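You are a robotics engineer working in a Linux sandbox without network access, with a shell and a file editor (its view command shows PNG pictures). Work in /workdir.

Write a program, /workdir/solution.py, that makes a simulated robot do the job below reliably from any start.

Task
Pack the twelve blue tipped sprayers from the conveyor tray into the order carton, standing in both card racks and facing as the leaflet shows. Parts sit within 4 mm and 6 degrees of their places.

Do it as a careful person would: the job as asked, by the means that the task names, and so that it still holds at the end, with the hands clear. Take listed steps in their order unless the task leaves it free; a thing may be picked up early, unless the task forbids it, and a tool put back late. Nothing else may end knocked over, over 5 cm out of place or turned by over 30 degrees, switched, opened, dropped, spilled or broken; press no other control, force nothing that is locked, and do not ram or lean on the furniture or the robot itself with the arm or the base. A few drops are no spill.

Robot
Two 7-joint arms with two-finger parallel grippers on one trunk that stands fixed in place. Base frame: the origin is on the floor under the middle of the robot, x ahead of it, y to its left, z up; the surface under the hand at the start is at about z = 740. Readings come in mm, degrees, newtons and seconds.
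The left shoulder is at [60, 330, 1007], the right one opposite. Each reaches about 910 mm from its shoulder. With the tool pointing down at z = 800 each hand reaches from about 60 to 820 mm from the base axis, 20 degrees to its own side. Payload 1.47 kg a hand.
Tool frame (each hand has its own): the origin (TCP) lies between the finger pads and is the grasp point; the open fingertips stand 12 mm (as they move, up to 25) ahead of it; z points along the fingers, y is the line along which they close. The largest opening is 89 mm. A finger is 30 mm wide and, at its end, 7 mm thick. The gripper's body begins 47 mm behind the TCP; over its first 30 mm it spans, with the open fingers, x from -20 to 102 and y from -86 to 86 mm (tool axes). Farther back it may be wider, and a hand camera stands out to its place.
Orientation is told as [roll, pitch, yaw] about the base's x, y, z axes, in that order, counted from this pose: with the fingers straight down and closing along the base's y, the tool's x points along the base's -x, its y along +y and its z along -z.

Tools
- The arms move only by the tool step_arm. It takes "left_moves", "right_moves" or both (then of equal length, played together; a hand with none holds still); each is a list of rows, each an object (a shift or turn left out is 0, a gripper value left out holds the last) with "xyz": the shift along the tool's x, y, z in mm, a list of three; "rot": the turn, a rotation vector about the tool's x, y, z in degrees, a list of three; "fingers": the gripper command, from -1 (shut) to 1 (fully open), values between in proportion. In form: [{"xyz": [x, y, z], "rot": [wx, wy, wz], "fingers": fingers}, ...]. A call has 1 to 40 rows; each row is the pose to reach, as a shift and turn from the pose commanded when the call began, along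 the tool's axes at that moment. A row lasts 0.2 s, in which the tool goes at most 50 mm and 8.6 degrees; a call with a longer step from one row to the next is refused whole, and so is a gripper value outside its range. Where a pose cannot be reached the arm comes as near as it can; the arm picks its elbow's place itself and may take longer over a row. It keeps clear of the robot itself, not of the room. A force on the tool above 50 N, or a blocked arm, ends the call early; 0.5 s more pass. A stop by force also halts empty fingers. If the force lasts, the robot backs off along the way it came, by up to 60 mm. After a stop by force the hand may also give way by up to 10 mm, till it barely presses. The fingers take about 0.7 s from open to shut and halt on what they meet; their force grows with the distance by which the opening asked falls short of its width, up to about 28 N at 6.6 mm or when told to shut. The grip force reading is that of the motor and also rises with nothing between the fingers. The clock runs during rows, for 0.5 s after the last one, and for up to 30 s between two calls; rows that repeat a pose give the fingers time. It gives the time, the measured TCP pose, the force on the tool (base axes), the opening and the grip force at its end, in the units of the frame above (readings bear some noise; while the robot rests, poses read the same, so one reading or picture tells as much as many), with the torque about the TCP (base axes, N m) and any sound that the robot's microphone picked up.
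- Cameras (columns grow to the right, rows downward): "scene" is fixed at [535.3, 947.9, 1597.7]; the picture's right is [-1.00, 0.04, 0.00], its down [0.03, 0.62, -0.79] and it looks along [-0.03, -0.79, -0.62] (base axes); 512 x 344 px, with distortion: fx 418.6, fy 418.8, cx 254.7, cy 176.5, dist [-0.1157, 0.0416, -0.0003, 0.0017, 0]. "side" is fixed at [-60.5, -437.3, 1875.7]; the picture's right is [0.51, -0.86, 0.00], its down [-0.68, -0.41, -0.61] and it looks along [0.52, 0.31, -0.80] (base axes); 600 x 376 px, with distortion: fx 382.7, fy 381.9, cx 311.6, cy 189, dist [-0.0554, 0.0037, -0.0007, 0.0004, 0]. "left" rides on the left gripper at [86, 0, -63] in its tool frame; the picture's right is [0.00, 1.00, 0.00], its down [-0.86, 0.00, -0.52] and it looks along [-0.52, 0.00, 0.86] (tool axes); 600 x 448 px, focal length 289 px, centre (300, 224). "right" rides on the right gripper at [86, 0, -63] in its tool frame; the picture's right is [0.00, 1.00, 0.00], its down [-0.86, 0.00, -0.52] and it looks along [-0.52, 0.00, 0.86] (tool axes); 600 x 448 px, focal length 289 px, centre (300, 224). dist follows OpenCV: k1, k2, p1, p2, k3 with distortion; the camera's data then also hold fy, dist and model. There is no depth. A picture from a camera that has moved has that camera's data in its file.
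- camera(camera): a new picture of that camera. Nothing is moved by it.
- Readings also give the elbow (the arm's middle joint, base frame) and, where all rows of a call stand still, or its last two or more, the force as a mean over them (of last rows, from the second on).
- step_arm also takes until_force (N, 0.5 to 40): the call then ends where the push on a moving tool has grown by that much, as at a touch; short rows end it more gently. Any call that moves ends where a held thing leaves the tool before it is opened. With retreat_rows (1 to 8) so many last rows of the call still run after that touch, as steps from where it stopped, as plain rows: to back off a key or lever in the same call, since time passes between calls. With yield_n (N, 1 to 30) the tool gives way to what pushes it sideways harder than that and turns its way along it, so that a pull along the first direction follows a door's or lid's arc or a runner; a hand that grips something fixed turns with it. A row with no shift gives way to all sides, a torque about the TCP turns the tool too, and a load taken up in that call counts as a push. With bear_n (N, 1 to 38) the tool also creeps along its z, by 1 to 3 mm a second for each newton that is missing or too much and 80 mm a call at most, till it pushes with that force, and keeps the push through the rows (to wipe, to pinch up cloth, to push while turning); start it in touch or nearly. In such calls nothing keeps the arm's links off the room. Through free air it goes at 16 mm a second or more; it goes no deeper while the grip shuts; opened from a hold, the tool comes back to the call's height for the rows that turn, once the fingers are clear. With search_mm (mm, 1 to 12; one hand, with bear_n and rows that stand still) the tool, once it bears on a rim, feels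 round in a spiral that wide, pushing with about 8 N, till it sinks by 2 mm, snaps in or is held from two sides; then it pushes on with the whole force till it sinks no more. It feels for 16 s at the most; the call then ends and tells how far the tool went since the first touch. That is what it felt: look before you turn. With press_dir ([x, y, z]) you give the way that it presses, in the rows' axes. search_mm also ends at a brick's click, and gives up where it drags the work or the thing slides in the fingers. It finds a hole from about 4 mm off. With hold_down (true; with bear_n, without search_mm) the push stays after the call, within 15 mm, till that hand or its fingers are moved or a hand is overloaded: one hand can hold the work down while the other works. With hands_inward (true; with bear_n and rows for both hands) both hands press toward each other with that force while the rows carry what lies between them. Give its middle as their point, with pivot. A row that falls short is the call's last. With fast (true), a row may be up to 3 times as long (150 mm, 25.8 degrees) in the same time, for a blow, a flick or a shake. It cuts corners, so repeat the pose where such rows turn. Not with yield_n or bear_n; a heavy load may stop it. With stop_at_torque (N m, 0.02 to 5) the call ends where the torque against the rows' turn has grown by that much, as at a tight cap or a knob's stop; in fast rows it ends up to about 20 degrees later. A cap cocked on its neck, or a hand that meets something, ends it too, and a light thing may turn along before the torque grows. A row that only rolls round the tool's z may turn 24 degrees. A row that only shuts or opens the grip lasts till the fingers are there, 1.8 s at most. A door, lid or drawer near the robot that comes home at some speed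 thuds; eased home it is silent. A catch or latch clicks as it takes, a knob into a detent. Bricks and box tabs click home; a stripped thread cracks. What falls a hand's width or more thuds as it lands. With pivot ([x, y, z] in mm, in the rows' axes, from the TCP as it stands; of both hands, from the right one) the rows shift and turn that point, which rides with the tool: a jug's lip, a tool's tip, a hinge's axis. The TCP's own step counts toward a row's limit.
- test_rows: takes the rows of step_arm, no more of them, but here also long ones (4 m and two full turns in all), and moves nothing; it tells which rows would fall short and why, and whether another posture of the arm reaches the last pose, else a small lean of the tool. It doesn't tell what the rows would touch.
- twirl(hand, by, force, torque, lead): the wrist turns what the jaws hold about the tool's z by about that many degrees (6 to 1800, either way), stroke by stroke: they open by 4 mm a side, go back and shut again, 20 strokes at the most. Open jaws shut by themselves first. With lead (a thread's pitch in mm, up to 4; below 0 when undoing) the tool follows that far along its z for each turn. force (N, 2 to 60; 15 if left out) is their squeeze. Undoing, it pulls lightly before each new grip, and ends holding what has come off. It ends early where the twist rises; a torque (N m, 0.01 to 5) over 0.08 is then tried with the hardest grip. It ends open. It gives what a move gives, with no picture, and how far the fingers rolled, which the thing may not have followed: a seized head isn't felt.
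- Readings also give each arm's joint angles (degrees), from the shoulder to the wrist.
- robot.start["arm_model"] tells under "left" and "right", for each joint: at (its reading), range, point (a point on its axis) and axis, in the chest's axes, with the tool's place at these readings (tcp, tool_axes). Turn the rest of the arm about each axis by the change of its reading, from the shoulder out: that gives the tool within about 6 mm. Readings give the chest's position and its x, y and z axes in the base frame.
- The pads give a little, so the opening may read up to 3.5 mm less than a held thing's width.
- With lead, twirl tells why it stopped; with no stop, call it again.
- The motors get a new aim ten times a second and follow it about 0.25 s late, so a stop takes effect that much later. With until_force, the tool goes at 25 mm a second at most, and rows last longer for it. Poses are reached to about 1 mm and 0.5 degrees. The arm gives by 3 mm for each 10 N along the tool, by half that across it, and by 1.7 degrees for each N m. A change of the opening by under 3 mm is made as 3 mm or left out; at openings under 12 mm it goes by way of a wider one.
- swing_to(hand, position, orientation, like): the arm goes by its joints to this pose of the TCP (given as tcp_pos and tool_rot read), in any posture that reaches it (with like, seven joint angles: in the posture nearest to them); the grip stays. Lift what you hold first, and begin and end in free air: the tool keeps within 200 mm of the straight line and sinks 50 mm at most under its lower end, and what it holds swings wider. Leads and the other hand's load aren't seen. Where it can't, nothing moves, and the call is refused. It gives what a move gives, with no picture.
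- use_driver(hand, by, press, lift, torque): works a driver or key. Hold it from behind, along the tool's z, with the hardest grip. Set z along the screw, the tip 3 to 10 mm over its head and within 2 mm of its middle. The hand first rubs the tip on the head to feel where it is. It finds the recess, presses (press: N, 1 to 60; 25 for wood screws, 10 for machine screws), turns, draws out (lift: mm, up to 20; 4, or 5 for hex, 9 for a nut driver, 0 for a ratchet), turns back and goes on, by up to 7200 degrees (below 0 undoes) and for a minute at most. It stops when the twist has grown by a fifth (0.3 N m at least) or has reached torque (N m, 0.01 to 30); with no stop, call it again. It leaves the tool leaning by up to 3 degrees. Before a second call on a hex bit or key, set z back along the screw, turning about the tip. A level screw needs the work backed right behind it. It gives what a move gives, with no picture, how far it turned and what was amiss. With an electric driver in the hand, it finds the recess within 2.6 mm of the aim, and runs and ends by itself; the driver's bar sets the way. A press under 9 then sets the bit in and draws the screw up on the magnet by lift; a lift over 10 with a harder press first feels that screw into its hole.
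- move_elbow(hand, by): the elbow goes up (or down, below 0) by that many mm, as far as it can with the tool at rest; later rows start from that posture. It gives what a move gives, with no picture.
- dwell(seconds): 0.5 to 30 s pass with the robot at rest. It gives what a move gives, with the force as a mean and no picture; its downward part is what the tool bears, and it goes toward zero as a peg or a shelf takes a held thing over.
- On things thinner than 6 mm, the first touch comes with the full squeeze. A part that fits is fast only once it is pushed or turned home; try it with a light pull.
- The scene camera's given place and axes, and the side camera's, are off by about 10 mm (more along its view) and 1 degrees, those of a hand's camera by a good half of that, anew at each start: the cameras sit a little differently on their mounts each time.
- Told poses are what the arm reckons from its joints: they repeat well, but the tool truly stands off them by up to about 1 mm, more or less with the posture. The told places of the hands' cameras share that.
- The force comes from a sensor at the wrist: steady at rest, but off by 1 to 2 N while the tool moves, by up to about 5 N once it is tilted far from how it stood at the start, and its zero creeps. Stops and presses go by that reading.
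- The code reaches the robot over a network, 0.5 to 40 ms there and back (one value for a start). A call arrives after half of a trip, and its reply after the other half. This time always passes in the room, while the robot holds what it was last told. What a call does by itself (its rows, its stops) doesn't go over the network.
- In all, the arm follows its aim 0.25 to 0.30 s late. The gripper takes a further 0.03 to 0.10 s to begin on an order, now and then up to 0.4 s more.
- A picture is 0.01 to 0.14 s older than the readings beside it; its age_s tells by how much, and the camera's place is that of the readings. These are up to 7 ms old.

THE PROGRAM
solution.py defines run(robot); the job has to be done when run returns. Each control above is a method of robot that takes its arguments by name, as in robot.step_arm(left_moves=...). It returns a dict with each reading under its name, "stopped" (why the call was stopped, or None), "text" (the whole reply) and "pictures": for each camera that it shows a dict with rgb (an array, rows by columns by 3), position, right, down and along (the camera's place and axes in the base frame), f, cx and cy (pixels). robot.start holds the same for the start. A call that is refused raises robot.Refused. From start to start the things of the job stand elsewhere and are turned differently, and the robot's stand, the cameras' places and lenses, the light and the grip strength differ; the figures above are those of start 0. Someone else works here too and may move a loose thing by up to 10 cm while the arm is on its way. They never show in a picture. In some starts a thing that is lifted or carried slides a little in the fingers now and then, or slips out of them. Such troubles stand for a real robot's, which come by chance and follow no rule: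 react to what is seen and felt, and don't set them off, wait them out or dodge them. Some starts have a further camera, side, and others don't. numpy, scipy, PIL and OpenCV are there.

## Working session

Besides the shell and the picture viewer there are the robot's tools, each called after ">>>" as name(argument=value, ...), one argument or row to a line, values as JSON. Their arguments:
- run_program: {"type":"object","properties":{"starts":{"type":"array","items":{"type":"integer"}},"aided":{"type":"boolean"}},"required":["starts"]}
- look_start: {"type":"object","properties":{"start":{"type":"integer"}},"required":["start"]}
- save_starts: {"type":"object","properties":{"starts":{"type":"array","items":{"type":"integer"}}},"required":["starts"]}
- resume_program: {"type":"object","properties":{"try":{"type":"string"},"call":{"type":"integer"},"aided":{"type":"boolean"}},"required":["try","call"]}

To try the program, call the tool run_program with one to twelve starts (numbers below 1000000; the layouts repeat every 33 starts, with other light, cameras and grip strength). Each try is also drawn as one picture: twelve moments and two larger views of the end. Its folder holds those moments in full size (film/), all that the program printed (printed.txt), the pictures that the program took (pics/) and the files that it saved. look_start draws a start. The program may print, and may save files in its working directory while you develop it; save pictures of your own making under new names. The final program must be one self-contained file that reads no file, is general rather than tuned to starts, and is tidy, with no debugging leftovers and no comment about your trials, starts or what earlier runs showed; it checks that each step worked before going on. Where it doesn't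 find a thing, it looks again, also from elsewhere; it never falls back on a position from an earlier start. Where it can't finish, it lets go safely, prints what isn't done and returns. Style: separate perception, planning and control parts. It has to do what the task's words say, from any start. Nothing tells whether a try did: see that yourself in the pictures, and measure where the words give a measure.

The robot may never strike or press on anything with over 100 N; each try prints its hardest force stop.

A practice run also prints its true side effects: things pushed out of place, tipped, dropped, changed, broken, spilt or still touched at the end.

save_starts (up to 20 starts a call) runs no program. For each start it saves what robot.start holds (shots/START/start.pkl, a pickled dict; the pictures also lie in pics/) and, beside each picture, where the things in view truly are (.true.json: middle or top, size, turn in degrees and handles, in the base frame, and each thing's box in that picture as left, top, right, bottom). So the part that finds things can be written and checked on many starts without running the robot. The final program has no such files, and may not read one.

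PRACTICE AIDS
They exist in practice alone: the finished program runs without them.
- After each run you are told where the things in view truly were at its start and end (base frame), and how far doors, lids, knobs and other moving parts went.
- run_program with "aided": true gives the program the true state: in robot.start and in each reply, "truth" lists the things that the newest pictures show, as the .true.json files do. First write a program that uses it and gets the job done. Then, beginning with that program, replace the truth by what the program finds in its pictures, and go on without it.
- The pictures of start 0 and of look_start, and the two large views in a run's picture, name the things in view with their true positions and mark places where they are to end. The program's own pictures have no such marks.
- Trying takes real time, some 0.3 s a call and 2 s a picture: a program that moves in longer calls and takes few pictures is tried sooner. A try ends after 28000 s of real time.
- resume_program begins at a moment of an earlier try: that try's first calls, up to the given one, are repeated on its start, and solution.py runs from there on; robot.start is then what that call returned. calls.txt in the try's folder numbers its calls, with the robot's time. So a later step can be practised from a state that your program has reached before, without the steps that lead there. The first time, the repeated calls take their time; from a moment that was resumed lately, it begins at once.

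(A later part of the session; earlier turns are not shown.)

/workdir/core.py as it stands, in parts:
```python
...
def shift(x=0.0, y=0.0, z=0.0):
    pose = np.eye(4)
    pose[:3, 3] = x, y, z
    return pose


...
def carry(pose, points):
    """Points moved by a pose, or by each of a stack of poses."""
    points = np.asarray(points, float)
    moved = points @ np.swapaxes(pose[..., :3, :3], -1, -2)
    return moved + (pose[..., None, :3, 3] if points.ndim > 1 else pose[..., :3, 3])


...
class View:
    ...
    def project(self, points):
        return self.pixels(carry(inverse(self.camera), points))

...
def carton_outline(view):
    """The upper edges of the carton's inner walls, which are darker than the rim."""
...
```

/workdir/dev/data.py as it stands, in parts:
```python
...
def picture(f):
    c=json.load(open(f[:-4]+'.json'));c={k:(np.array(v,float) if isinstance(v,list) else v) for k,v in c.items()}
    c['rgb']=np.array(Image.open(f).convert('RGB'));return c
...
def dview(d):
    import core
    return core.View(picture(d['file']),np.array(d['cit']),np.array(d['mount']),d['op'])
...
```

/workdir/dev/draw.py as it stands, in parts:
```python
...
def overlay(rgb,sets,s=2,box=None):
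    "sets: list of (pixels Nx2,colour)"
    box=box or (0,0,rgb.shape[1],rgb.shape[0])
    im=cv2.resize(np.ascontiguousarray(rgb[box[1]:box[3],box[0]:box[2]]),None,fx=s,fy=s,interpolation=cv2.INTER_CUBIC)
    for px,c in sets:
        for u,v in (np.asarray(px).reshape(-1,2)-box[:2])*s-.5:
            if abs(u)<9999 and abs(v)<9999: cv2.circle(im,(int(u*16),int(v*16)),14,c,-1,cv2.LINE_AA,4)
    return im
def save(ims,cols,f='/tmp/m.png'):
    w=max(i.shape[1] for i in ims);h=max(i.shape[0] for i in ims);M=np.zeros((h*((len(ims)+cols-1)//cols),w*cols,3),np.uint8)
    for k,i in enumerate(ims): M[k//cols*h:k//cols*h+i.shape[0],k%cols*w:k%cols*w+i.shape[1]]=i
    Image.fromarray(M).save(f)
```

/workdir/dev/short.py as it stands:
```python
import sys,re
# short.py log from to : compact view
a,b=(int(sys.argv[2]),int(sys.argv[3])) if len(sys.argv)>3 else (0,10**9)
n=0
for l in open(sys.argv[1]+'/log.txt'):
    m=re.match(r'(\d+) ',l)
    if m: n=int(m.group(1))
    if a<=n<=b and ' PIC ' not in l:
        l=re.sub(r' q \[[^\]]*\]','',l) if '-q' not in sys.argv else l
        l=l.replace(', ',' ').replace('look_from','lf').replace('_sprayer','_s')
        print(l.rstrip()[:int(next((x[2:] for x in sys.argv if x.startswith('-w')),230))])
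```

```bash
cd /workdir && ls runs | tail -30 && python dev/short.py runs/017_start19 0 400 -w200 | head -150
```

```text
010_start3
010_start4
010_start5
010_start6
010_start7
010_start8
010_start9
011_start14
012_start3
013_start3
014_start3
015_start0
015_start14
015_start17
015_start3
015_start7
015_start9
016_start17
017_start0
017_start1
017_start10
017_start14
017_start17
017_start18
017_start19
017_start2
017_start3
017_start5
017_start7
017_start9
1 t3 l go_home<look_around 0 [439.5 450.4 1099.6] [-0.1 25.1 90.2] F [-0.2 -0.8 -0.2] op 88.8
2 t5 r go_home<look_around 0 [440.0 -470.3 1100.0] [0.0 25.0 -90.1] F [0.0 0.4 0.5] op 88.8
3 t6 r move<lf<find_loose_racks 6 [564.2 -474.3 1096.1] [0.3 24.9 -119.9] F [0.3 -0.2 -0.1] op 88.8
    > find_racks 0.1s [665.0 -489.9 823.7 | 1.5 -0.4 -11.1] err [-2.  -5.8  9.7] yaw -0.1 tilt 1.6/0; [723.9 -342.4 822.7 | -2.4 -0.1 1.2] err [-3.1 -4.6  8.7] yaw 0.2 tilt 2.4/0
5 t8 r move<lf<calibrate 6 [667.3 -461.4 1060.5] [-0.2 25.1 -89.9] F [-0.1 0.8 0.9] op 88.8
7 t11 r move<lf<calibrate 8 [616.4 -483.3 1023.8] [0.0 31.9 -135.1] F [0.6 -0.4 0.2] op 88.8
9 t13 r move<lf<calibrate 9 [653.6 -416.4 984.5] [0.0 12.0 179.8] F [0.2 -0.3 -0.1] op 88.8
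11 t15 r move<lf<calibrate 7 [592.1 -357.0 1060.4] [-0.2 25.1 145.0] F [0.2 -0.8 -0.5] op 88.8
13 t17 r move<lf<calibrate 9 [627.0 -503.9 1009.6] [-0.3 25.0 -160.3] F [0.3 -0.6 -0.5] op 88.8
15 t21 r move<lf<calibrate 13 [685.9 -432.5 1036.5] [-0.1 9.7 -74.9] F [0.3 0.5 0.2] op 88.8
17 t22 r move<lf<calibrate 6 [689.9 -467.1 960.0] [-0.2 25.2 -94.8] F [0.2 0.5 0.6] op 88.8
    > find_mount 1.1s [0.0 -5.2 10.8 | 0.3 -0.1 0.4][0.28 -0.06 0.45]
19 t26 r move<lf<find_carton 11 [564.2 -144.0 1125.7] [0.2 25.1 -120.0] F [0.7 -0.2 0.0] op 88.8
    > spot_carton 0.3s [685.0 -100.0 746.0 | 0.0 0.0 0.0] 0.72
21 t28 r move<lf<find_carton 6 [685.0 -151.1 1036.0] [0.1 25.2 -90.0] F [0.3 0.6 0.8] op 88.8
    > fit_carton 0.0s [685.0 -100.7 746.0 | 0.0 -0.0 -0.0][('right flap' [685.0 -203.0 890.0]) ('left flap' [685.0 3.0 890.0])]
23 t31 r move<lf<find_loose_racks 10 [564.5 -473.8 1096.6] [0.0 25.1 -120.0] F [0.0 -0.2 0.0] op 88.8
    > find_racks 0.1s [666.9 -485.0 814.0 | 0.0 0.0 -11.6] err [-0.1 -1.  -0. ] yaw -0.6 tilt 0.0/0; [726.8 -338.9 814.0 | -0.0 0.0 0.8] err [-0.2 -0.9 -0. ] yaw -0.2 tilt 0.0/0
25 t33 r move<take_rack<pack_rack 8 [726.4 -338.1 972.9] [0.0 -0.3 -89.2] F [0.4 0.6 0.2] op 39.6
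    > find_racks 0.1s [726.9 -338.7 814.0 | 0.0 0.0 0.8] err [-0.1 -0.7  0. ] yaw -0.2 tilt 0.0/0; [619.2 -475.4 814.0 | 0.0 0.0 -11.5] err [-47.8   8.6  -0. ] yaw -0.5 tilt 0.0/0
27 t35 r move<take_rack<pack_rack 6 [726.5 -338.6 902.3] [0.0 -0.2 -89.2] F [-0.1 0.4 -0.2] op 39.6
    > find_racks 0.1s [727.1 -338.5 814.0 | 0.0 -0.0 0.8] err [ 0.1 -0.5  0. ] yaw -0.2 tilt 0.0/0; [619.2 -475.7 814.0 | 0.0 -0.0 -11.4] err [-47.8   8.3   0. ] yaw -0.4 tilt 0.0/0
29 t38 r touch<feel<take_rack 11 [726.8 -338.4 857.8] [0.0 -0.2 -89.2] F [0.0 0.4 0.0] op 39.6
    > find_racks 0.1s
TROUBLE Trouble a rack is no longer where it was ['take_rack' 'pack_rack' '<lambda>' '<genexpr>']
31 t41 r move<rise<after_rack_trouble 12 [710.9 -338.7 1039.8] [0.0 0.2 -89.2] F [0.2 0.1 -0.2] op 39.6
32 t43 r go_home<after_rack_trouble<<genexpr> 0 [439.4 -469.6 1100.3] [-0.2 24.8 -90.3] F [0.1 0.8 0.3] op 39.6
33 t46 r move<lf<views_into_carton 11 [684.8 -207.0 1081.2] [0.1 25.1 -90.0] F [0.2 0.6 0.5] op 39.6
    > fit_carton 0.0s [685.3 -100.6 746.0 | -0.0 -0.0 -0.1][('right flap' [685.0 -203.0 890.0])]
    > find_racks 0.1s
35 t48 r move<lf<views_into_carton 8 [599.0 -156.6 1081.0] [0.2 25.2 -134.9] F [0.0 -0.2 -0.1] op 39.6
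    > fit_carton 0.0s [685.3 -100.2 746.0 | 0.0 0.0 -0.0][('right flap' [685.0 -203.0 890.0]) ('near flap' [519.0 -100.0 885.0])]
    > find_racks 0.1s [724.7 -335.7 820.0 | 0.0 0.0 0.8] err [-2.3  2.3  6. ] yaw -0.2 tilt 0.0/0
37 t51 r move<lf<views_into_carton 8 [604.2 -101.1 1081.0] [0.0 25.1 -179.8] F [0.2 -1.0 -0.5] op 39.6
    > fit_carton 0.0s [678.9 -100.6 746.0 | -0.0 0.0 -0.1][('near flap' [519.0 -100.0 885.0]) ('right flap' [685.0 -203.0 890.0])]
    > find_racks 0.1s
39 t54 r move<lf<find_loose_racks 11 [563.6 -473.8 1096.2] [0.0 25.0 -120.2] F [0.4 0.0 0.2] op 39.6
    > find_racks 0.1s [667.0 -484.8 814.0 | 0.0 0.0 -11.5] err [ 0.  -0.8 -0. ] yaw -0.5 tilt 0.0/0; [726.7 -338.7 814.0 | -0.0 0.0 0.8] err [-0.3 -0.7 -0. ] yaw -0.2 tilt 0.0/0
41 t56 r move<take_rack<pack_rack 8 [725.5 -338.6 973.0] [-0.2 0.0 -89.0] F [-0.1 0.6 -0.2] op 39.6
    > find_racks 0.1s [726.9 -338.4 814.0 | 0.0 0.0 0.8] err [-0.1 -0.4  0. ] yaw -0.2 tilt 0.0/0; [619.2 -475.2 814.0 | 0.0 -0.0 -11.5] err [-47.8   8.8  -0. ] yaw -0.5 tilt 0.0/0
43 t58 r move<take_rack<pack_rack 6 [726.5 -338.4 902.9] [-0.2 0.0 -89.0] F [0.2 0.5 0.0] op 39.6
    > find_racks 0.1s [727.3 -338.7 814.0 | -0.0 -0.0 0.8] err [ 0.3 -0.7  0. ] yaw -0.2 tilt 0.0/0; [619.2 -476.1 814.0 | 0.0 -0.0 -11.4] err [-47.8   7.9   0. ] yaw -0.4 tilt 0.0/0
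45 t61 r touch<feel<take_rack 11 [727.6 -339.2 857.2] [-0.3 0.0 -89.0] F [0.3 0.3 0.0] op 39.6
    > find_racks 0.1s
TROUBLE Trouble a rack is no longer where it was ['take_rack' 'pack_rack' '<lambda>' '<genexpr>']
47 t64 r move<rise<after_rack_trouble 12 [710.7 -338.0 1040.3] [0.0 0.0 -89.5] F [0.2 0.3 0.0] op 39.6
48 t66 r go_home<after_rack_trouble<<genexpr> 0 [439.7 -469.9 1100.2] [-0.1 24.8 -90.1] F [-0.3 0.8 0.9] op 39.6
49 t68 r move<lf<views_into_carton 10 [678.6 -206.8 1081.3] [0.0 24.8 -90.1] F [0.3 0.4 0.6] op 39.6
    > fit_carton 0.0s [685.4 -100.7 746.0 | -0.0 0.0 -0.2][('right flap' [685.0 -203.0 890.0])]
    > find_racks 0.1s
51 t71 r move<lf<views_into_carton 8 [598.7 -157.0 1081.5] [0.1 25.3 -135.0] F [0.3 -0.2 0.0] op 39.6
    > fit_carton 0.0s [685.3 -100.3 746.0 | 0.0 0.0 -0.1][('right flap' [685.0 -203.0 890.0]) ('near flap' [519.0 -100.0 885.0])]
    > find_racks 0.1s [724.5 -335.6 820.0 | 0.0 0.0 0.8] err [-2.5  2.4  6. ] yaw -0.2 tilt 0.0/0
53 t73 r move<lf<views_into_carton 8 [604.2 -101.0 1081.1] [-0.3 24.9 -179.8] F [0.4 -0.8 -0.7] op 39.6
    > fit_carton 0.0s [679.5 -100.5 746.0 | -0.0 0.0 -0.1][('near flap' [519.0 -100.0 885.0]) ('right flap' [685.0 -203.0 890.0])]
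    > find_racks 0.1s
55 t76 r move<lf<find_loose_racks 11 [564.0 -473.7 1096.7] [0.0 25.0 -119.9] F [0.1 -0.2 0.2] op 39.6
    > find_racks 0.1s [726.6 -338.6 814.0 | -0.0 0.0 0.8] err [-0.4 -0.6 -0. ] yaw -0.2 tilt 0.0/0; [666.9 -484.8 814.0 | 0.0 0.0 -11.5] err [-0.1 -0.8 -0. ] yaw -0.5 tilt 0.0/0
57 t78 r move<take_rack<pack_rack 8 [726.7 -338.6 972.6] [0.0 -0.1 -89.4] F [-0.3 0.0 0.1] op 39.6
    > find_racks 0.1s [727.1 -338.8 814.0 | 0.0 0.0 0.8] err [ 0.1 -0.8  0. ] yaw -0.2 tilt 0.0/0; [619.4 -475.8 814.0 | 0.0 0.0 -11.5] err [-47.6   8.2   0. ] yaw -0.5 tilt 0.0/0
59 t80 r move<take_rack<pack_rack 6 [727.1 -338.9 902.9] [0.0 -0.1 -89.4] F [0.2 0.1 -0.2] op 39.6
    > find_racks 0.1s [727.3 -338.6 814.0 | -0.0 -0.0 0.8] err [ 0.3 -0.6  0. ] yaw -0.2 tilt 0.0/0; [619.4 -475.7 814.0 | 0.0 -0.0 -11.4] err [-47.6   8.3   0. ] yaw -0.4 tilt 0.0/0
61 t83 r touch<feel<take_rack 11 [727.5 -339.1 858.0] [-0.1 -0.1 -89.0] F [0.2 0.1 -0.1] op 39.6
    > find_racks 0.1s [726.9 -338.4 814.0 | -0.0 -0.0 0.8] err [-0.1 -0.4  0. ] yaw -0.2 tilt 0.0/0
63 t84 r set_fingers<seize<take_rack 1 [727.5 -339.2 858.0] [-0.1 -0.1 -89.0] F [0.1 0.0 0.1] op 4.0
64 t86 r move<lower_rack<pack_rack 5 [727.4 -339.3 898.1] [-0.1 -0.1 -89.0] F [0.0 0.4 -0.7] op 4.0
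65 t88 r move<rise<lower_rack 8 [719.2 -339.1 1027.7] [-0.1 -0.1 -89.0] F [-0.3 0.3 -0.7] op 4.0
66 t90 r move<lower_rack<pack_rack 10 [679.6 -132.0 1028.5] [0.0 0.0 -90.0] F [0.1 0.1 -0.8] op 4.0
    > fit_held_rack 0.1s [680.0 -130.9 985.3 | 0.2 0.1 -0.0] err [-0.   0.1  1.3] yaw -0.0 tilt 0.2/0 vs expected [-0.5 1.6 0.5 | 0.3 0.1 -0.0]
68 t92 r move<lower_rack<pack_rack 3 [679.9 -133.3 1019.6] [0.3 -0.2 -90.0] F [0.0 0.2 -0.9] op 4.0
69 t94 r touch<feel<lower_rack 11 [680.6 -133.5 995.9] [0.2 -0.2 -90.0] F [0.3 0.6 -0.7] op 4.0 stopped in row 10 (right hand): TOUCH; ~ the tool got
70 t96 r touch<feel<lower_rack 3 [681.1 -133.9 994.5] [0.2 -0.2 -90.0] F [2.5 0.5 1.2] op 4.0
71 t98 r touch<feel<lower_rack 25 [681.1 -133.1 963.6] [0.3 -0.2 -90.0] F [0.7 0.3 -1.4] op 4.0 stopped in row 8 (right hand): TOUCH; ~ the tool got
      aim-err [ 0.4  0.9  0.  -0.2  0.  -0. ]
72 t99 r touch<feel<lower_rack 36 [681.3 -133.5 961.9] [0.3 -0.2 -90.0] F [1.0 0.6 -0.8] op 4.0 stopped in row 3 (right hand): TOUCH; ~ the tool got
      aim-err [ 0.   1.1  0.  -0.2  0.  -0. ]
73 t100 r touch<feel<lower_rack 35 [681.5 -133.4 958.5] [0.3 -0.2 -90.0] F [0.5 0.4 -0.7] op 4.0 stopped in row 3 (right hand): TOUCH; ~ the tool got
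      aim-err [ 0.1  1.3  0.  -0.2  0.  -0. ]
74 t102 r touch<feel<lower_rack 34 [681.5 -133.7 952.9] [0.4 -0.2 -90.0] F [0.9 0.1 -0.8] op 4.0 stopped in row 4 (right hand): TOUCH; ~ the tool got
      aim-err [-0.2  1.3  0.  -0.3  0.  -0. ]
75 t103 r touch<feel<lower_rack 32 [681.6 -133.2 950.9] [0.3 -0.2 -90.0] F [1.4 0.4 -0.6] op 4.0 stopped in row 4 (right hand): TOUCH; ~ the tool got
      aim-err [ 0.3  1.4  0.  -0.2  0.  -0. ]
76 t104 r touch<feel<lower_rack 31 [681.6 -134.1 948.3] [0.2 -0.2 -90.0] F [0.8 0.3 -0.8] op 4.0 stopped in row 4 (right hand): TOUCH; ~ the tool got
      aim-err [-0.6  1.5  0.  -0.1  0.  -0. ]
77 t106 r touch<feel<lower_rack 24 [681.6 -106.3 925.2] [0.4 -0.1 -90.1] F [2.1 1.2 -1.0] op 4.0 stopped in row 9 (right hand): TOUCH; ~ the tool got
      aim-err [ 0.1  1.5 -0.1 -0.3  0.1  0.1]
78 t108 r touch<feel<lower_rack 30 [681.5 -104.3 922.0] [0.4 -0.1 -90.1] F [1.9 1.0 -1.1] op 4.0 stopped in row 4 (right hand): TOUCH; ~ the tool got
      aim-err [-0.6  1.4  0.7 -0.3  0.1  0.1]
79 t109 r touch<feel<lower_rack 29 [681.7 -101.4 920.0] [0.4 -0.1 -90.0] F [2.0 0.8 -1.2] op 4.0 stopped in row 4 (right hand): TOUCH; ~ the tool got
      aim-err [-0.4  1.6  0.4 -0.3  0.1 -0. ]
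80 t110 r touch<feel<lower_rack 28 [681.8 -94.8 915.2] [0.3 -0.2 -90.0] F [0.9 0.0 -1.0] op 4.0 stopped in row 6 (right hand): TOUCH; ~ the tool got
      aim-err [ 0.1  1.8 -0.1 -0.2  0.1 -0. ]
81 t112 r touch<feel<lower_rack 24 [681.8 -91.8 911.9] [0.4 -0.1 -90.1] F [2.1 0.9 -0.9] op 4.0 stopped in row 4 (right hand): TOUCH; ~ the tool got
      aim-err [-0.3  1.8  0.4 -0.3  0.2  0.1]
82 t117 r touch<feel<lower_rack 23 [681.8 -54.1 880.5] [0.3 -0.2 -89.9] F [2.9 -0.8 -0.3] op 4.0
      aim-err [-0.5  1.1 -0.6 -0.1  0.  -0.1]
83 t118 r touch<feel<lower_rack 3 [681.8 -54.2 880.1] [0.3 -0.2 -90.0] F [3.7 -0.8 0.3] op 4.0
      aim-err [-0.5  1.1 -0.4 -0.1  0.  -0. ]
    > fit_held_rack 0.1s [682.3 -53.5 836.5 | 0.3 -0.1 -0.0] err [ 0.3 -0.5  0.5] yaw -0.0 tilt 0.3/0 vs expected [-0.1 -0.0 -0.0 | 0.3 0.1 0.0]
85 t119 r touch<feel<lower_rack 7 [681.7 -54.1 878.5] [0.4 -0.2 -90.0] F [3.9 0.0 -0.1] op 4.0 stopped in row 3 (right hand): TOUCH; ~ the tool got
      aim-err [-0.5  1.1  0.1 -0.2  0.1 -0. ]
86 t121 r touch<feel<lower_rack 7 [681.9 -53.7 876.5] [0.3 -0.2 -90.0] F [1.4 -0.1 -1.0] op 4.0 stopped in row 4 (right hand): TOUCH; ~ the tool got
      aim-err [-0.2  1.5  0.1 -0.1  0.1 -0. ]
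87 t122 r touch<feel<lower_rack 6 [681.6 -53.7 877.2] [0.5 -0.3 -90.0] F [2.6 0.0 -0.9] op 4.0 stopped in row 3 (right hand): TOUCH; ~ the tool got
      aim-err [-0.2  1.2 -0.6 -0.3  0.  -0. ]
88 t123 r touch<lower_rack<pack_rack 10 [681.6 -53.4 875.3] [0.3 -0.4 -90.0] F [0.9 0.2 -1.2] op 4.0 stopped in row 4 (right hand): TOUCH; ~ the tool got
      aim-err [ 0.1  1.2  0.  -0.1 -0.1 -0.1]
TROUBLE Trouble a rack does not go down to the carton's floor ['lower_rack' 'pack_rack' '<lambda>' '<genexpr>']
89 t126 r move<lift<after_rack_trouble 13 [679.4 -54.0 1000.9] [0.3 -0.8 -90.0] F [0.0 0.4 -0.8] op 4.0 right hand out of reach approached as far as the arm can: row 10 (row 10: the arm is stretched; 
90 t127 r move<lift<after_rack_trouble 4 [678.3 -54.9 1003.8] [0.2 -0.4 -90.1] F [0.3 0.0 -0.9] op 4.0 right hand out of reach approached as far as the arm can: row 1 (row 1: the arm is stretched; sho
TROUBLE Trouble the right arm did not get where it should ['move' 'lift' 'after_rack_trouble' '<genexpr>']
91 t130 r move<lf<find_loose_racks 12 [564.2 -473.3 1096.8] [0.3 25.0 -119.7] F [0.2 -0.1 -0.7] op 4.0
    > find_racks 0.1s
93 t132 r move<lf<find_loose_racks 6 [574.5 -323.8 1096.5] [0.1 24.9 -120.2] F [0.4 -0.3 -0.7] op 4.0
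    > find_racks 0.1s
95 t134 r move<lf<find_loose_racks 10 [534.1 -643.3 1096.1] [0.1 24.9 -120.1] F [0.5 -0.3 -0.6] op 4.0
    > find_racks 0.1s [667.0 -484.9 814.0 | -0.0 0.0 -11.6] err [-0.  -0.9 -0. ] yaw -0.6 tilt 0.0/0
97 t137 r move<take_rack<pack_rack 8 [667.1 -484.4 974.0] [0.2 0.1 -101.7] F [-0.1 0.3 -0.5] op 39.9 heard: thud
    > find_racks 0.1s [670.0 -479.7 814.0 | 0.0 0.0 -13.5] err [ 0.  -0.7  0. ] yaw -0.5 tilt 0.0/0; [577.1 -578.0 814.0 | 0.0 0.0 -22.5] err [-0.9 -1.   0. ] yaw -0.5 tilt 0.0/0
99 t138 r move<take_rack<pack_rack 3 [669.3 -479.2 972.8] [0.2 0.1 -103.2] F [0.0 0.4 -0.5] op 39.9
    > find_racks 0.1s [670.0 -479.6 814.0 | 0.0 0.0 -13.5] err [ 0.  -0.6  0. ] yaw -0.5 tilt 0.0/0; [577.1 -577.7 814.0 | 0.0 0.0 -22.5] err [-0.9 -0.7  0. ] yaw -0.5 tilt 0.0/0
101 t140 r move<take_rack<pack_rack 6 [669.8 -479.8 903.6] [-0.1 0.1 -103.2] F [0.2 0.2 -0.2] op 39.9
    > find_racks 0.1s [670.1 -479.6 814.0 | -0.0 -0.0 -13.5] err [ 0.1 -0.6  0. ] yaw -0.5 tilt 0.0/0; [576.7 -578.0 814.0 | 0.0 0.0 -22.4] err [-1.3 -1.   0. ] yaw -0.4 tilt 0.0/0
103 t143 r touch<feel<take_rack 12 [669.6 -480.0 858.0] [-0.1 0.1 -103.7] F [0.1 0.3 -0.5] op 39.9
    > find_racks 0.1s
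TROUBLE Trouble a rack is no longer where it was ['take_rack' 'pack_rack' '<lambda>' '<genexpr>']
105 t146 r move<lift<after_rack_trouble 14 [671.2 -481.6 1027.6] [-0.1 0.1 -103.8] F [0.4 0.4 -0.1] op 39.9
106 t149 r move<put_back<after_rack_trouble 12 [727.2 -339.8 936.9] [0.1 -0.6 -89.1] F [0.2 0.4 -0.5] op 39.9
107 t154 r touch<feel<put_back 18 [728.3 -340.3 857.5] [0.1 -0.5 -89.1] F [0.0 0.1 -0.2] op 39.9
108 t154 r set_fingers<put_back<after_rack_trouble 1 [728.3 -340.3 857.5] [0.1 -0.5 -89.1] F [0.1 0.1 -0.2] op 11.9
109 t156 r move<back_off<put_back 7 [727.9 -340.3 897.2] [0.1 -0.5 -89.1] F [0.4 0.5 -0.5] op 11.9
110 t159 r move<rise<after_rack_trouble 10 [711.4 -339.8 1039.9] [0.1 -0.5 -89.1] F [-0.1 0.0 -0.3] op 11.9
111 t161 r go_home<after_rack_trouble<<genexpr> 0 [439.5 -470.2 1100.1] [0.2 25.0 -90.0] F [0.7 0.5 0.1] op 11.9
112 t164 r move<lf<views_into_carton 10 [679.1 -206.0 1080.7] [0.1 25.0 -90.0] F [0.5 0.5 0.4] op 11.9
    > fit_carton 0.0s [684.3 -100.5 746.0 | -0.0 -0.0 -0.1][('right flap' [684.0 -203.0 890.0])]
    > find_racks 0.1s
114 t166 r move<lf<views_into_carton 8 [598.2 -156.6 1081.7] [-0.3 25.1 -135.0] F [0.6 -0.2 -0.2] op 11.9
    > fit_carton 0.0s None[('right flap' [684.0 -203.0 890.0]) ('near flap' [518.0 -100.0 885.0])]
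116 t168 r move<lf<views_into_carton 8 [603.6 -100.9 1080.7] [0.0 25.4 180.0] F [0.7 -0.7 -0.9] op 11.9
    > fit_carton 0.0s [678.4 -100.6 746.0 | 0.0 0.0 0.0][('near flap' [518.0 -100.0 885.0]) ('right flap' [684.0 -203.0 890.0])]
    > find_racks 0.1s
118 t171 r move<lf<find_loose_racks 11 [563.9 -474.3 1097.4] [-0.4 25.0 -120.3] F [0.4 0.1 -0.1] op 11.9
    > find_racks 0.1s [669.8 -479.9 814.0 | 0.0 0.0 -13.4] err [-0.2 -0.9 -0. ] yaw -0.4 tilt 0.0/0; [577.3 -578.1 814.0 | 0.0 0.0 -22.5] err [-0.7 -1.1 -0. ] yaw -0.5 tilt 0.0/0
120 t173 r move<take_rack<pack_rack 6 [669.3 -480.4 973.0] [0.2 -0.1 -103.6] F [0.4 0.3 -0.4] op 39.9
    > find_racks 0.1s [670.0 -479.5 814.0 | 0.0 0.0 -13.5] err [ 0.  -0.5  0. ] yaw -0.5 tilt 0.0/0; [577.2 -577.6 814.0 | 0.0 0.0 -22.5] err [-0.8 -0.6  0. ] yaw -0.5 tilt 0.0/0
122 t175 r move<take_rack<pack_rack 6 [669.7 -479.5 903.3] [0.1 -0.1 -103.5] F [0.2 0.6 -0.5] op 39.9
    > find_racks 0.1s [670.1 -479.4 814.0 | -0.0 -0.0 -13.5] err [ 0.1 -0.4  0. ] yaw -0.5 tilt 0.0/0; [576.5 -577.8 814.0 | 0.0 0.0 -22.4] err [-1.5 -0.8  0. ] yaw -0.4 tilt 0.0/0
124 t178 r touch<feel<take_rack 12 [669.8 -479.8 858.2] [0.1 -0.1 -103.5] F [0.4 0.3 -0.3] op 39.9
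    > find_racks 0.1s
TROUBLE Trouble a rack is no longer where it was ['take_rack' 'pack_rack' '<lambda>' '<genexpr>']
```

```bash
cd /workdir && python dev/short.py runs/017_start7 18 130 -w170 | grep -v aim-err | head -120
```

```text
    > find_mount 0.9s [-1.3 2.8 -0.2 | 0.4 -0.3 -0.6][0.35 -0.27 -0.57]
19 t25 r move<lf<find_carton 10 [564.1 -143.7 1126.2] [0.0 24.9 -119.7] F [0.3 0.1 -0.2] op 88.9
    > spot_carton 0.3s [530.0 0.0 746.0 | 0.0 0.0 0.0] 0.74
21 t27 r move<lf<find_carton 6 [530.3 -50.4 1036.6] [0.0 25.0 -90.2] F [-0.1 0.1 -0.3] op 88.9
    > fit_carton 0.0s [535.5 0.1 746.0 | -0.0 0.0 -0.1][('right flap' [535.0 -103.0 890.0])]
23 t30 r move<lf<find_loose_racks 12 [564.1 -474.6 1096.1] [0.1 24.8 -120.0] F [0.2 0.0 0.1] op 88.9
    > find_racks 0.1s [523.4 -404.9 814.0 | -0.0 0.0 6.5] err [ 0.4  0.1 -0. ] yaw -0.5 tilt 0.0/0
25 t32 r move<take_rack<pack_rack 8 [523.6 -404.3 973.5] [-0.1 0.1 -83.6] F [0.1 0.2 0.1] op 40.3
    > find_racks 0.1s [523.7 -404.9 814.0 | -0.0 -0.0 6.4] err [ 0.7  0.1 -0. ] yaw -0.6 tilt 0.0/0
27 t34 r move<take_rack<pack_rack 6 [523.8 -404.4 902.6] [-0.1 0.1 -83.6] F [0.2 0.1 -0.2] op 40.3
    > find_racks 0.1s [523.6 -404.9 814.0 | -0.0 -0.0 6.5] err [0.6 0.1 0. ] yaw -0.5 tilt 0.0/0
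29 t37 r touch<feel<take_rack 11 [523.9 -405.0 857.7] [-0.1 0.1 -83.6] F [-0.1 -0.2 0.0] op 40.3
    > find_racks 0.1s [523.4 -404.5 814.0 | -0.0 -0.0 6.4] err [ 0.4  0.5 -0. ] yaw -0.6 tilt 0.0/0
31 t38 r set_fingers<seize<take_rack 1 [524.0 -405.0 857.8] [0.0 0.1 -83.6] F [0.1 -0.2 0.1] op 4.0
32 t40 r move<lower_rack<pack_rack 5 [523.9 -404.9 898.2] [-0.1 0.1 -83.6] F [-0.1 0.2 -0.4] op 4.0
33 t42 r move<rise<lower_rack 8 [523.4 -405.0 1027.9] [-0.1 0.1 -83.6] F [0.3 0.3 -0.6] op 4.0
34 t46 r move<lower_rack<pack_rack 15 [535.0 -31.6 1028.2] [0.4 0.1 -89.8] F [0.4 0.1 -0.9] op 4.0
    > fit_held_rack 0.0s [535.5 -31.1 984.3 | -0.7 -0.4 -0.0] err [ 0.5 -0.2  0.3] yaw -0.0 tilt 0.8/0 vs expected [-0.8 0.1 0.2 | -0.7 0.0 -0.2]
36 t47 r move<lower_rack<pack_rack 3 [535.8 -31.7 1019.9] [-0.2 0.5 -89.9] F [-0.2 -0.1 -0.6] op 4.0
37 t50 r touch<feel<lower_rack 11 [535.9 -31.6 994.1] [0.2 0.6 -89.9] F [-0.1 0.2 -0.8] op 4.0
38 t55 r touch<feel<lower_rack 25 [536.2 -32.2 880.0] [0.3 0.6 -89.9] F [0.3 0.0 -0.4] op 4.0
39 t60 r touch<feel<lower_rack 19 [535.9 47.9 879.6] [0.1 1.0 -89.9] F [0.2 0.3 -0.8] op 4.0
40 t61 r touch<feel<lower_rack 3 [535.9 47.8 879.6] [0.1 1.0 -89.9] F [0.2 0.3 -0.7] op 4.0
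    > fit_held_rack 0.1s [536.3 49.0 835.7 | 0.4 -0.1 -0.1] err [ 0.3  0.  -0.3] yaw -0.1 tilt 0.5/1 vs expected [0.0 -0.1 -0.0 | 0.2 -0.0 0.0]
42 t63 r touch<feel<lower_rack 7 [536.6 48.4 870.8] [0.1 0.5 -89.9] F [0.3 0.1 -0.5] op 4.0
43 t64 r touch<lower_rack<pack_rack 6 [537.1 48.2 864.3] [0.1 0.5 -89.9] F [0.3 0.1 0.1] op 4.0 stopped in row 6 (right hand): TOUCH; ~ the tool got
44 t65 r set_fingers<release_rack<lower_rack 1 [537.1 48.2 864.3] [0.1 0.5 -89.9] F [0.3 0.0 0.0] op 24.1
45 t67 r move<back_off<release_rack 7 [536.8 47.6 909.2] [0.1 0.5 -89.9] F [0.1 0.3 -0.2] op 24.1
46 t69 r move<rise<release_rack 5 [536.9 47.5 1040.2] [0.1 0.5 -89.9] F [0.5 0.0 -0.2] op 24.1
47 t70 r move<lf<views_into_carton 6 [535.3 -106.2 1081.1] [-0.1 25.2 -90.3] F [-0.1 0.2 0.2] op 24.1
    > fit_carton 0.0s [535.7 0.1 746.0 | -0.0 0.0 -0.1][('right flap' [535.0 -103.0 890.0])]
    > find_racks 0.1s [537.7 49.2 820.0 | 0.0 -0.0 -0.1] err [ 0.7  0.2 -0. ] yaw -0.1 tilt 0.0/0
49 t73 r move<shift_rack<pack_rack 9 [536.1 49.7 915.6] [0.1 -0.1 -90.0] F [0.4 0.2 0.2] op 14.0
50 t75 r touch<feel<shift_rack 8 [536.6 49.1 885.8] [0.1 0.0 -90.0] F [0.5 0.2 0.2] op 14.0
51 t76 r set_fingers<seize<shift_rack 1 [536.6 49.1 885.8] [0.1 0.0 -90.0] F [0.5 0.2 0.1] op 4.0
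52 t77 r move<lift<shift_rack 3 [536.7 49.0 888.3] [0.1 0.0 -90.0] F [0.2 0.0 -0.6] op 4.0
53 t78 r touch<feel<shift_rack 3 [534.6 48.7 888.3] [0.1 0.0 -90.0] F [0.2 0.3 -0.4] op 4.0
54 t80 r touch<shift_rack<pack_rack 5 [534.6 48.7 885.8] [0.1 0.0 -90.0] F [0.5 0.4 -0.6] op 4.0
55 t81 r set_fingers<release_rack<shift_rack 1 [534.6 48.7 885.9] [0.1 0.0 -90.0] F [0.5 0.5 0.1] op 14.0
56 t83 r move<back_off<release_rack 7 [533.9 48.8 930.3] [0.1 0.0 -90.0] F [0.3 0.2 0.0] op 14.0
57 t84 r move<rise<release_rack 5 [534.0 48.2 1040.0] [0.1 0.0 -90.0] F [0.4 0.5 0.4] op 14.0
58 t86 r move<lf<views_into_carton 6 [535.6 -106.4 1081.5] [0.0 25.1 -90.4] F [0.4 0.1 -0.2] op 14.0
    > fit_carton 0.0s None[('right flap' [535.0 -103.0 890.0])]
60 t88 r move<lf<views_into_carton 8 [450.5 -55.7 1080.9] [0.1 24.9 -134.9] F [0.1 0.2 0.2] op 14.0
    > fit_carton 0.0s [530.4 0.1 746.0 | -0.0 -0.0 0.1][('right flap' [535.0 -103.0 890.0])]
    > find_racks 0.1s [535.1 48.4 820.0 | -0.0 0.0 -0.2] err [ 0.1 -0.6 -0. ] yaw -0.2 tilt 0.0/0
62 t91 r move<shift_rack<pack_rack 11 [534.5 48.1 915.8] [-0.3 0.2 -90.2] F [0.1 0.6 0.2] op 14.0
63 t94 r touch<feel<shift_rack 8 [534.4 48.3 886.6] [-0.3 0.2 -90.2] F [0.2 0.3 0.1] op 14.0
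64 t94 r set_fingers<seize<shift_rack 1 [533.6 48.7 885.7] [0.0 0.0 -90.2] F [0.2 0.3 0.0] op 4.0
65 t96 r move<lift<shift_rack 3 [533.8 48.7 887.8] [0.0 0.0 -90.2] F [0.3 0.3 -0.8] op 4.0
66 t97 r touch<feel<shift_rack 3 [531.6 48.5 889.2] [0.4 0.0 -90.1] F [1.1 0.6 -0.2] op 4.0 stopped in row 3 (right hand): TOUCH; ~ the tool got
67 t98 r touch<feel<shift_rack 3 [531.4 48.2 890.2] [0.7 0.1 -90.1] F [3.2 1.1 0.2] op 4.0
68 t100 r touch<shift_rack<pack_rack 6 [532.0 48.4 888.3] [0.4 0.1 -90.1] F [5.2 1.0 1.6] op 4.0
69 t101 r set_fingers<release_rack<shift_rack 1 [532.0 48.4 888.1] [0.4 0.0 -90.0] F [0.2 0.7 0.2] op 14.0
70 t103 r move<back_off<release_rack 7 [529.2 48.6 931.2] [0.4 0.0 -90.0] F [0.3 0.3 -0.1] op 14.0
71 t104 r move<back_off<release_rack 3 [530.3 48.7 931.0] [0.4 0.0 -90.0] F [0.3 0.2 0.1] op 14.0
72 t106 r move<rise<release_rack 5 [530.8 49.3 1039.4] [0.1 0.1 -90.0] F [-0.1 0.6 -0.3] op 14.0
73 t108 r move<lf<views_into_carton 6 [530.4 -105.8 1081.0] [-0.1 24.7 -89.9] F [0.2 0.2 -0.3] op 14.0
    > fit_carton 0.0s None[('right flap' [534.0 -103.0 890.0])]
75 t110 r move<lf<views_into_carton 8 [444.6 -56.3 1080.7] [-0.3 25.2 -135.1] F [0.1 0.3 0.2] op 14.0
    > fit_carton 0.0s None[]
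77 t112 r move<lf<views_into_carton 8 [449.5 0.3 1080.9] [0.1 24.9 179.9] F [0.1 0.6 0.2] op 14.0
    > fit_carton 0.0s [529.0 0.5 746.0 | 0.0 0.0 -0.1][]
    > find_racks 0.2s [532.7 49.5 820.0 | 0.0 0.0 -0.2] err [ 0.7  0.5 -0. ] yaw -0.2 tilt 0.0/0
79 t116 r move<shift_rack<pack_rack 16 [532.2 49.9 915.5] [-0.3 -0.1 -90.1] F [0.4 0.3 -0.1] op 14.0
80 t118 r touch<feel<shift_rack 8 [532.0 49.2 886.7] [0.2 -0.1 -90.1] F [0.2 0.3 0.0] op 14.0
81 t119 r set_fingers<seize<shift_rack 1 [532.0 49.1 886.6] [0.1 -0.1 -90.1] F [0.3 0.1 0.1] op 4.0
82 t120 r move<lift<shift_rack 3 [532.2 49.3 888.4] [0.2 -0.1 -90.1] F [0.3 0.6 -0.6] op 4.0
83 t121 r touch<feel<shift_rack 3 [532.1 48.6 888.8] [0.2 -0.1 -90.1] F [0.8 0.3 -0.5] op 4.0 stopped in row 2 (right hand): TOUCH; ~ the tool got
84 t122 r touch<feel<shift_rack 4 [531.7 47.9 889.8] [0.5 0.0 -90.3] F [1.2 0.3 -0.4] op 4.0 stopped in row 3 (right hand): TOUCH; ~ the tool got
85 t124 r touch<shift_rack<pack_rack 7 [532.1 48.0 888.5] [0.5 0.0 -90.3] F [1.3 0.4 -0.4] op 4.0 stopped in row 5 (right hand): TOUCH; ~ the tool got
86 t125 r set_fingers<release_rack<shift_rack 1 [531.2 47.8 889.5] [0.5 0.0 -90.3] F [0.1 0.2 -0.3] op 14.0
87 t127 r move<back_off<release_rack 7 [530.2 48.5 933.8] [0.5 0.0 -90.3] F [-0.1 0.5 0.3] op 14.0
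88 t128 r move<rise<release_rack 5 [530.6 48.0 1040.4] [0.5 0.1 -90.3] F [0.0 0.4 0.3] op 14.0
89 t130 r move<lf<views_into_carton 6 [529.0 -106.1 1081.6] [0.1 25.1 -89.9] F [-0.3 0.1 -0.2] op 14.0
    > fit_carton 0.0s None[('right flap' [534.0 -103.0 890.0])]
91 t132 r move<lf<views_into_carton 8 [442.9 -55.7 1080.9] [0.3 25.0 -134.8] F [0.3 0.6 0.2] op 14.0
    > fit_carton 0.0s None[]
93 t134 r move<lf<views_into_carton 8 [447.8 0.6 1080.8] [0.2 24.8 -179.9] F [-0.1 0.1 0.0] op 14.0
    > fit_carton 0.0s [529.0 0.7 746.0 | 0.0 -0.0 0.0][]
    > find_racks 0.2s [532.1 47.9 820.0 | 0.0 0.0 -0.4] err [ 0.1 -0.1 -0. ] yaw -0.4 tilt 0.0/0
95 t139 r go_home<pack_rack<<lambda> 0 [440.2 -470.0 1100.3] [-0.2 25.1 -90.0] F [0.2 0.5 0.0] op 14.0
96 t141 r move<lf<find_loose_racks 6 [564.3 -474.0 1096.3] [-0.1 25.2 -119.9] F [0.0 0.6 -0.1] op 14.0
    > find_racks 0.1s
98 t143 r move<lf<find_loose_racks 6 [574.2 -324.4 1095.4] [0.1 25.0 -119.8] F [0.1 0.1 0.0] op 14.0
    > find_racks 0.1s [612.6 -185.9 814.0 | -0.0 0.0 0.0] err [ 1.6 -0.9 -0. ] yaw 0.0 tilt 0.0/0
100 t145 r move<take_rack<pack_rack 7 [613.1 -185.7 972.5] [-0.1 -0.1 -90.2] F [-0.1 0.2 0.1] op 40.0
    > find_racks 0.1s [612.2 -185.3 814.0 | -0.0 -0.0 -0.1] err [ 1.2 -0.3 -0. ] yaw -0.1 tilt 0.0/0
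102 t147 r move<take_rack<pack_rack 6 [612.7 -185.9 902.4] [-0.1 -0.1 -90.3] F [0.1 0.1 0.2] op 40.0
    > find_racks 0.1s [612.0 -185.3 814.0 | -0.0 -0.0 -0.1] err [ 1.  -0.3  0. ] yaw -0.1 tilt 0.0/0
104 t150 r touch<feel<take_rack 11 [611.8 -185.4 858.6] [0.0 -0.1 -89.8] F [0.3 0.3 0.2] op 40.0
    > find_racks 0.1s [612.4 -184.9 814.0 | -0.0 -0.0 -0.1] err [1.4 0.1 0. ] yaw -0.1 tilt 0.0/0
106 t151 r set_fingers<seize<take_rack 1 [611.9 -185.3 858.4] [0.0 -0.1 -89.8] F [0.4 0.4 0.1] op 4.0
107 t152 r move<lower_rack<pack_rack 5 [612.1 -185.1 898.3] [0.0 -0.1 -89.8] F [0.2 0.6 -0.6] op 4.0
108 t154 r move<rise<lower_rack 8 [611.4 -185.8 1027.6] [0.0 -0.1 -89.8] F [0.5 0.4 -0.4] op 4.0
109 t157 r move<lower_rack<pack_rack 8 [530.1 -45.0 1028.3] [0.0 0.3 -90.2] F [0.1 0.2 -0.7] op 4.0
    > fit_held_rack 0.0s [530.3 -44.6 984.1 | -0.3 0.0 -0.4] err [0.3 0.4 0.1] yaw -0.4 tilt 0.3/0 vs expected [-0.8 -0.1 -0.2 | -0.5 0.0 -0.2]
111 t158 r move<lower_rack<pack_rack 3 [530.3 -44.6 1020.0] [0.0 0.3 -89.8] F [0.1 0.2 -0.5] op 4.0
112 t161 r touch<feel<lower_rack 11 [531.5 -45.0 995.0] [0.0 0.3 -89.8] F [1.7 0.5 0.8] op 4.0
113 t162 r touch<feel<lower_rack 3 [531.1 -45.8 995.9] [0.2 0.7 -89.8] F [1.7 0.7 0.2] op 4.0 stopped in row 3 (right hand): TOUCH; ~ the tool got
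114 t163 r touch<feel<lower_rack 4 [531.2 -47.9 996.0] [0.4 0.9 -90.0] F [2.5 1.5 0.7] op 4.0
115 t165 r touch<feel<lower_rack 25 [531.7 -49.0 970.8] [0.3 0.7 -89.9] F [1.6 0.7 0.0] op 4.0 stopped in row 7 (right hand): TOUCH; ~ the tool got
116 t166 r touch<feel<lower_rack 39 [531.7 -48.6 966.6] [0.4 0.6 -89.9] F [0.6 0.4 -0.9] op 4.0 stopped in row 4 (right hand): TOUCH; ~ the tool got
117 t167 r touch<feel<lower_rack 37 [531.3 -49.2 966.2] [0.5 0.7 -89.9] F [2.3 0.8 -1.0] op 4.0 stopped in row 3 (right hand): TOUCH; ~ the tool got
    > fit_held_rack 0.0s [531.8 -48.3 922.2 | 0.2 -0.8 -0.2] err [-0.1  0.7  0.2] yaw -0.2 tilt 0.8/1 vs expected [0.1 0.0 -0.0 | 0.0 -0.3 -0.1]
119 t169 r touch<feel<lower_rack 40 [531.4 -48.8 964.8] [0.5 0.7 -89.9] F [1.9 0.1 -0.3] op 4.0 stopped in row 3 (right hand): TOUCH; ~ the tool got
120 t170 r touch<feel<lower_rack 40 [531.2 -49.2 959.8] [0.6 0.7 -89.9] F [2.5 0.7 -0.8] op 4.0 stopped in row 5 (right hand): TOUCH; ~ the tool got
121 t172 r touch<feel<lower_rack 40 [531.3 -48.7 956.7] [0.6 0.7 -89.9] F [2.4 0.7 -0.5] op 4.0 stopped in row 4 (right hand): TOUCH; ~ the tool got
122 t173 r touch<feel<lower_rack 40 [531.6 -48.7 955.4] [0.4 0.7 -89.9] F [0.6 -0.2 -0.9] op 4.0 stopped in row 3 (right hand): TOUCH; ~ the tool got
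123 t174 r touch<lower_rack<pack_rack 40 [531.3 -48.7 953.4] [0.5 0.7 -89.9] F [2.7 0.4 -0.9] op 4.0 stopped in row 3 (right hand): TOUCH; ~ the tool got
TROUBLE Trouble a rack does not go down to the carton's floor ['lower_rack' 'pack_rack' '<lambda>' '<genexpr>']
124 t176 r move<lift<after_rack_trouble 7 [530.6 -48.8 1028.1] [0.0 0.6 -89.9] F [0.5 0.4 -0.5] op 4.0
125 t179 r move<put_back<after_rack_trouble 13 [612.5 -185.7 938.5] [-0.1 0.6 -89.4] F [0.1 0.5 -0.8] op 4.0
126 t183 r touch<feel<put_back 18 [613.4 -185.9 858.7] [0.0 0.5 -89.4] F [0.1 0.5 0.0] op 4.0
127 t184 r set_fingers<put_back<after_rack_trouble 1 [613.3 -185.7 858.3] [-0.1 0.5 -89.4] F [-0.2 0.4 0.0] op 11.9
128 t186 r move<back_off<put_back 6 [613.1 -185.7 898.5] [-0.1 0.5 -89.4] F [-0.3 0.7 0.1] op 11.9
129 t188 r move<rise<after_rack_trouble 10 [613.0 -185.9 1040.1] [-0.1 0.5 -89.4] F [0.1 0.1 -0.1] op 11.9
130 t190 r go_home<after_rack_trouble<<genexpr> 0 [439.8 -470.4 1099.7] [0.1 25.2 -90.1] F [0.0 0.1 0.0] op 11.9
```

```bash
cd /workdir && cat dev/t_show.py dev/data.py dev/draw.py; ls runs/017_start7/pics | head -8
```

```text
import sys; sys.path[:0]=['.','dev']
from core import *; from data import *; import draw
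D={d['n']:d for d in index(sys.argv[1])}
ims=[]
for n in sys.argv[4:]:
    im=draw.overlay(picture(D[int(n)]['file'])['rgb'],[],float(sys.argv[3]));cv2.putText(im,n,(5,20),0,.7,(255,255,0),2);ims.append(im)
draw.save(ims,int(sys.argv[2]))
import glob,json,os,numpy as np
from PIL import Image
def picture(f):
    c=json.load(open(f[:-4]+'.json'));c={k:(np.array(v,float) if isinstance(v,list) else v) for k,v in c.items()}
    c['rgb']=np.array(Image.open(f).convert('RGB'));return c
def index(run):
    fs=sorted((f for f in glob.glob(run+'/pics/*.png') if ('left' in f or 'right' in f) and not os.path.basename(f).startswith('000_')),key=lambda f:int(os.path.basename(f).split('_')[0]))
    ds=[json.loads(l) for l in open(run+'/pictruth.jsonl')]
    assert len(fs)==len(ds),(len(fs),len(ds))
    for f,d in zip(fs,ds): d['file']=f;assert d['hand'] in f
    return ds
def view(f,opening=40,mount=np.eye(4)):
    import core
    return core.View(picture(f),core.CAMERA_IN_TOOL,mount,opening)
def dview(d):
    import core
    return core.View(picture(d['file']),np.array(d['cit']),np.array(d['mount']),d['op'])
def at(run,n): return next(d for d in index(run) if d['n']==n)
import numpy as np,cv2
from PIL import Image
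import core
def overlay(rgb,sets,s=2,box=None):
    "sets: list of (pixels Nx2,colour)"
    box=box or (0,0,rgb.shape[1],rgb.shape[0])
    im=cv2.resize(np.ascontiguousarray(rgb[box[1]:box[3],box[0]:box[2]]),None,fx=s,fy=s,interpolation=cv2.INTER_CUBIC)
    for px,c in sets:
        for u,v in (np.asarray(px).reshape(-1,2)-box[:2])*s-.5:
            if abs(u)<9999 and abs(v)<9999: cv2.circle(im,(int(u*16),int(v*16)),14,c,-1,cv2.LINE_AA,4)
    return im
def save(ims,cols,f='/tmp/m.png'):
    w=max(i.shape[1] for i in ims);h=max(i.shape[0] for i in ims);M=np.zeros((h*((len(ims)+cols-1)//cols),w*cols,3),np.uint8)
    for k,i in enumerate(ims): M[k//cols*h:k//cols*h+i.shape[0],k%cols*w:k%cols*w+i.shape[1]]=i
    Image.fromarray(M).save(f)
000_left.json
000_left.png
000_right.json
000_right.png
000_scene.json
000_scene.png
000_side.json
000_side.png
```

```bash
cd /workdir && cat > dev/t_carton.py <<'E'
import sys; sys.path[:0]=['.','dev']
from core import *; from data import *; import draw
ims=[]
for a in sys.argv[1:]:
    run,n,x,y=a.split(',')
    d=at('runs/'+run,int(n)); v=dview(d)
    o=carton_outline(v); p=shift(float(x),float(y),746)
    ims.append(draw.overlay(picture(d['file'])['rgb'],[(v.project(carry(p,o.points))[::2],(255,0,0))],1.6))
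draw.save(ims,2)
E
python dev/t_carton.py 017_start7,59,535,0 017_start7,61,535,0 017_start7,78,534,0 017_start19,38,685,-100
```

```text
(no output)
```

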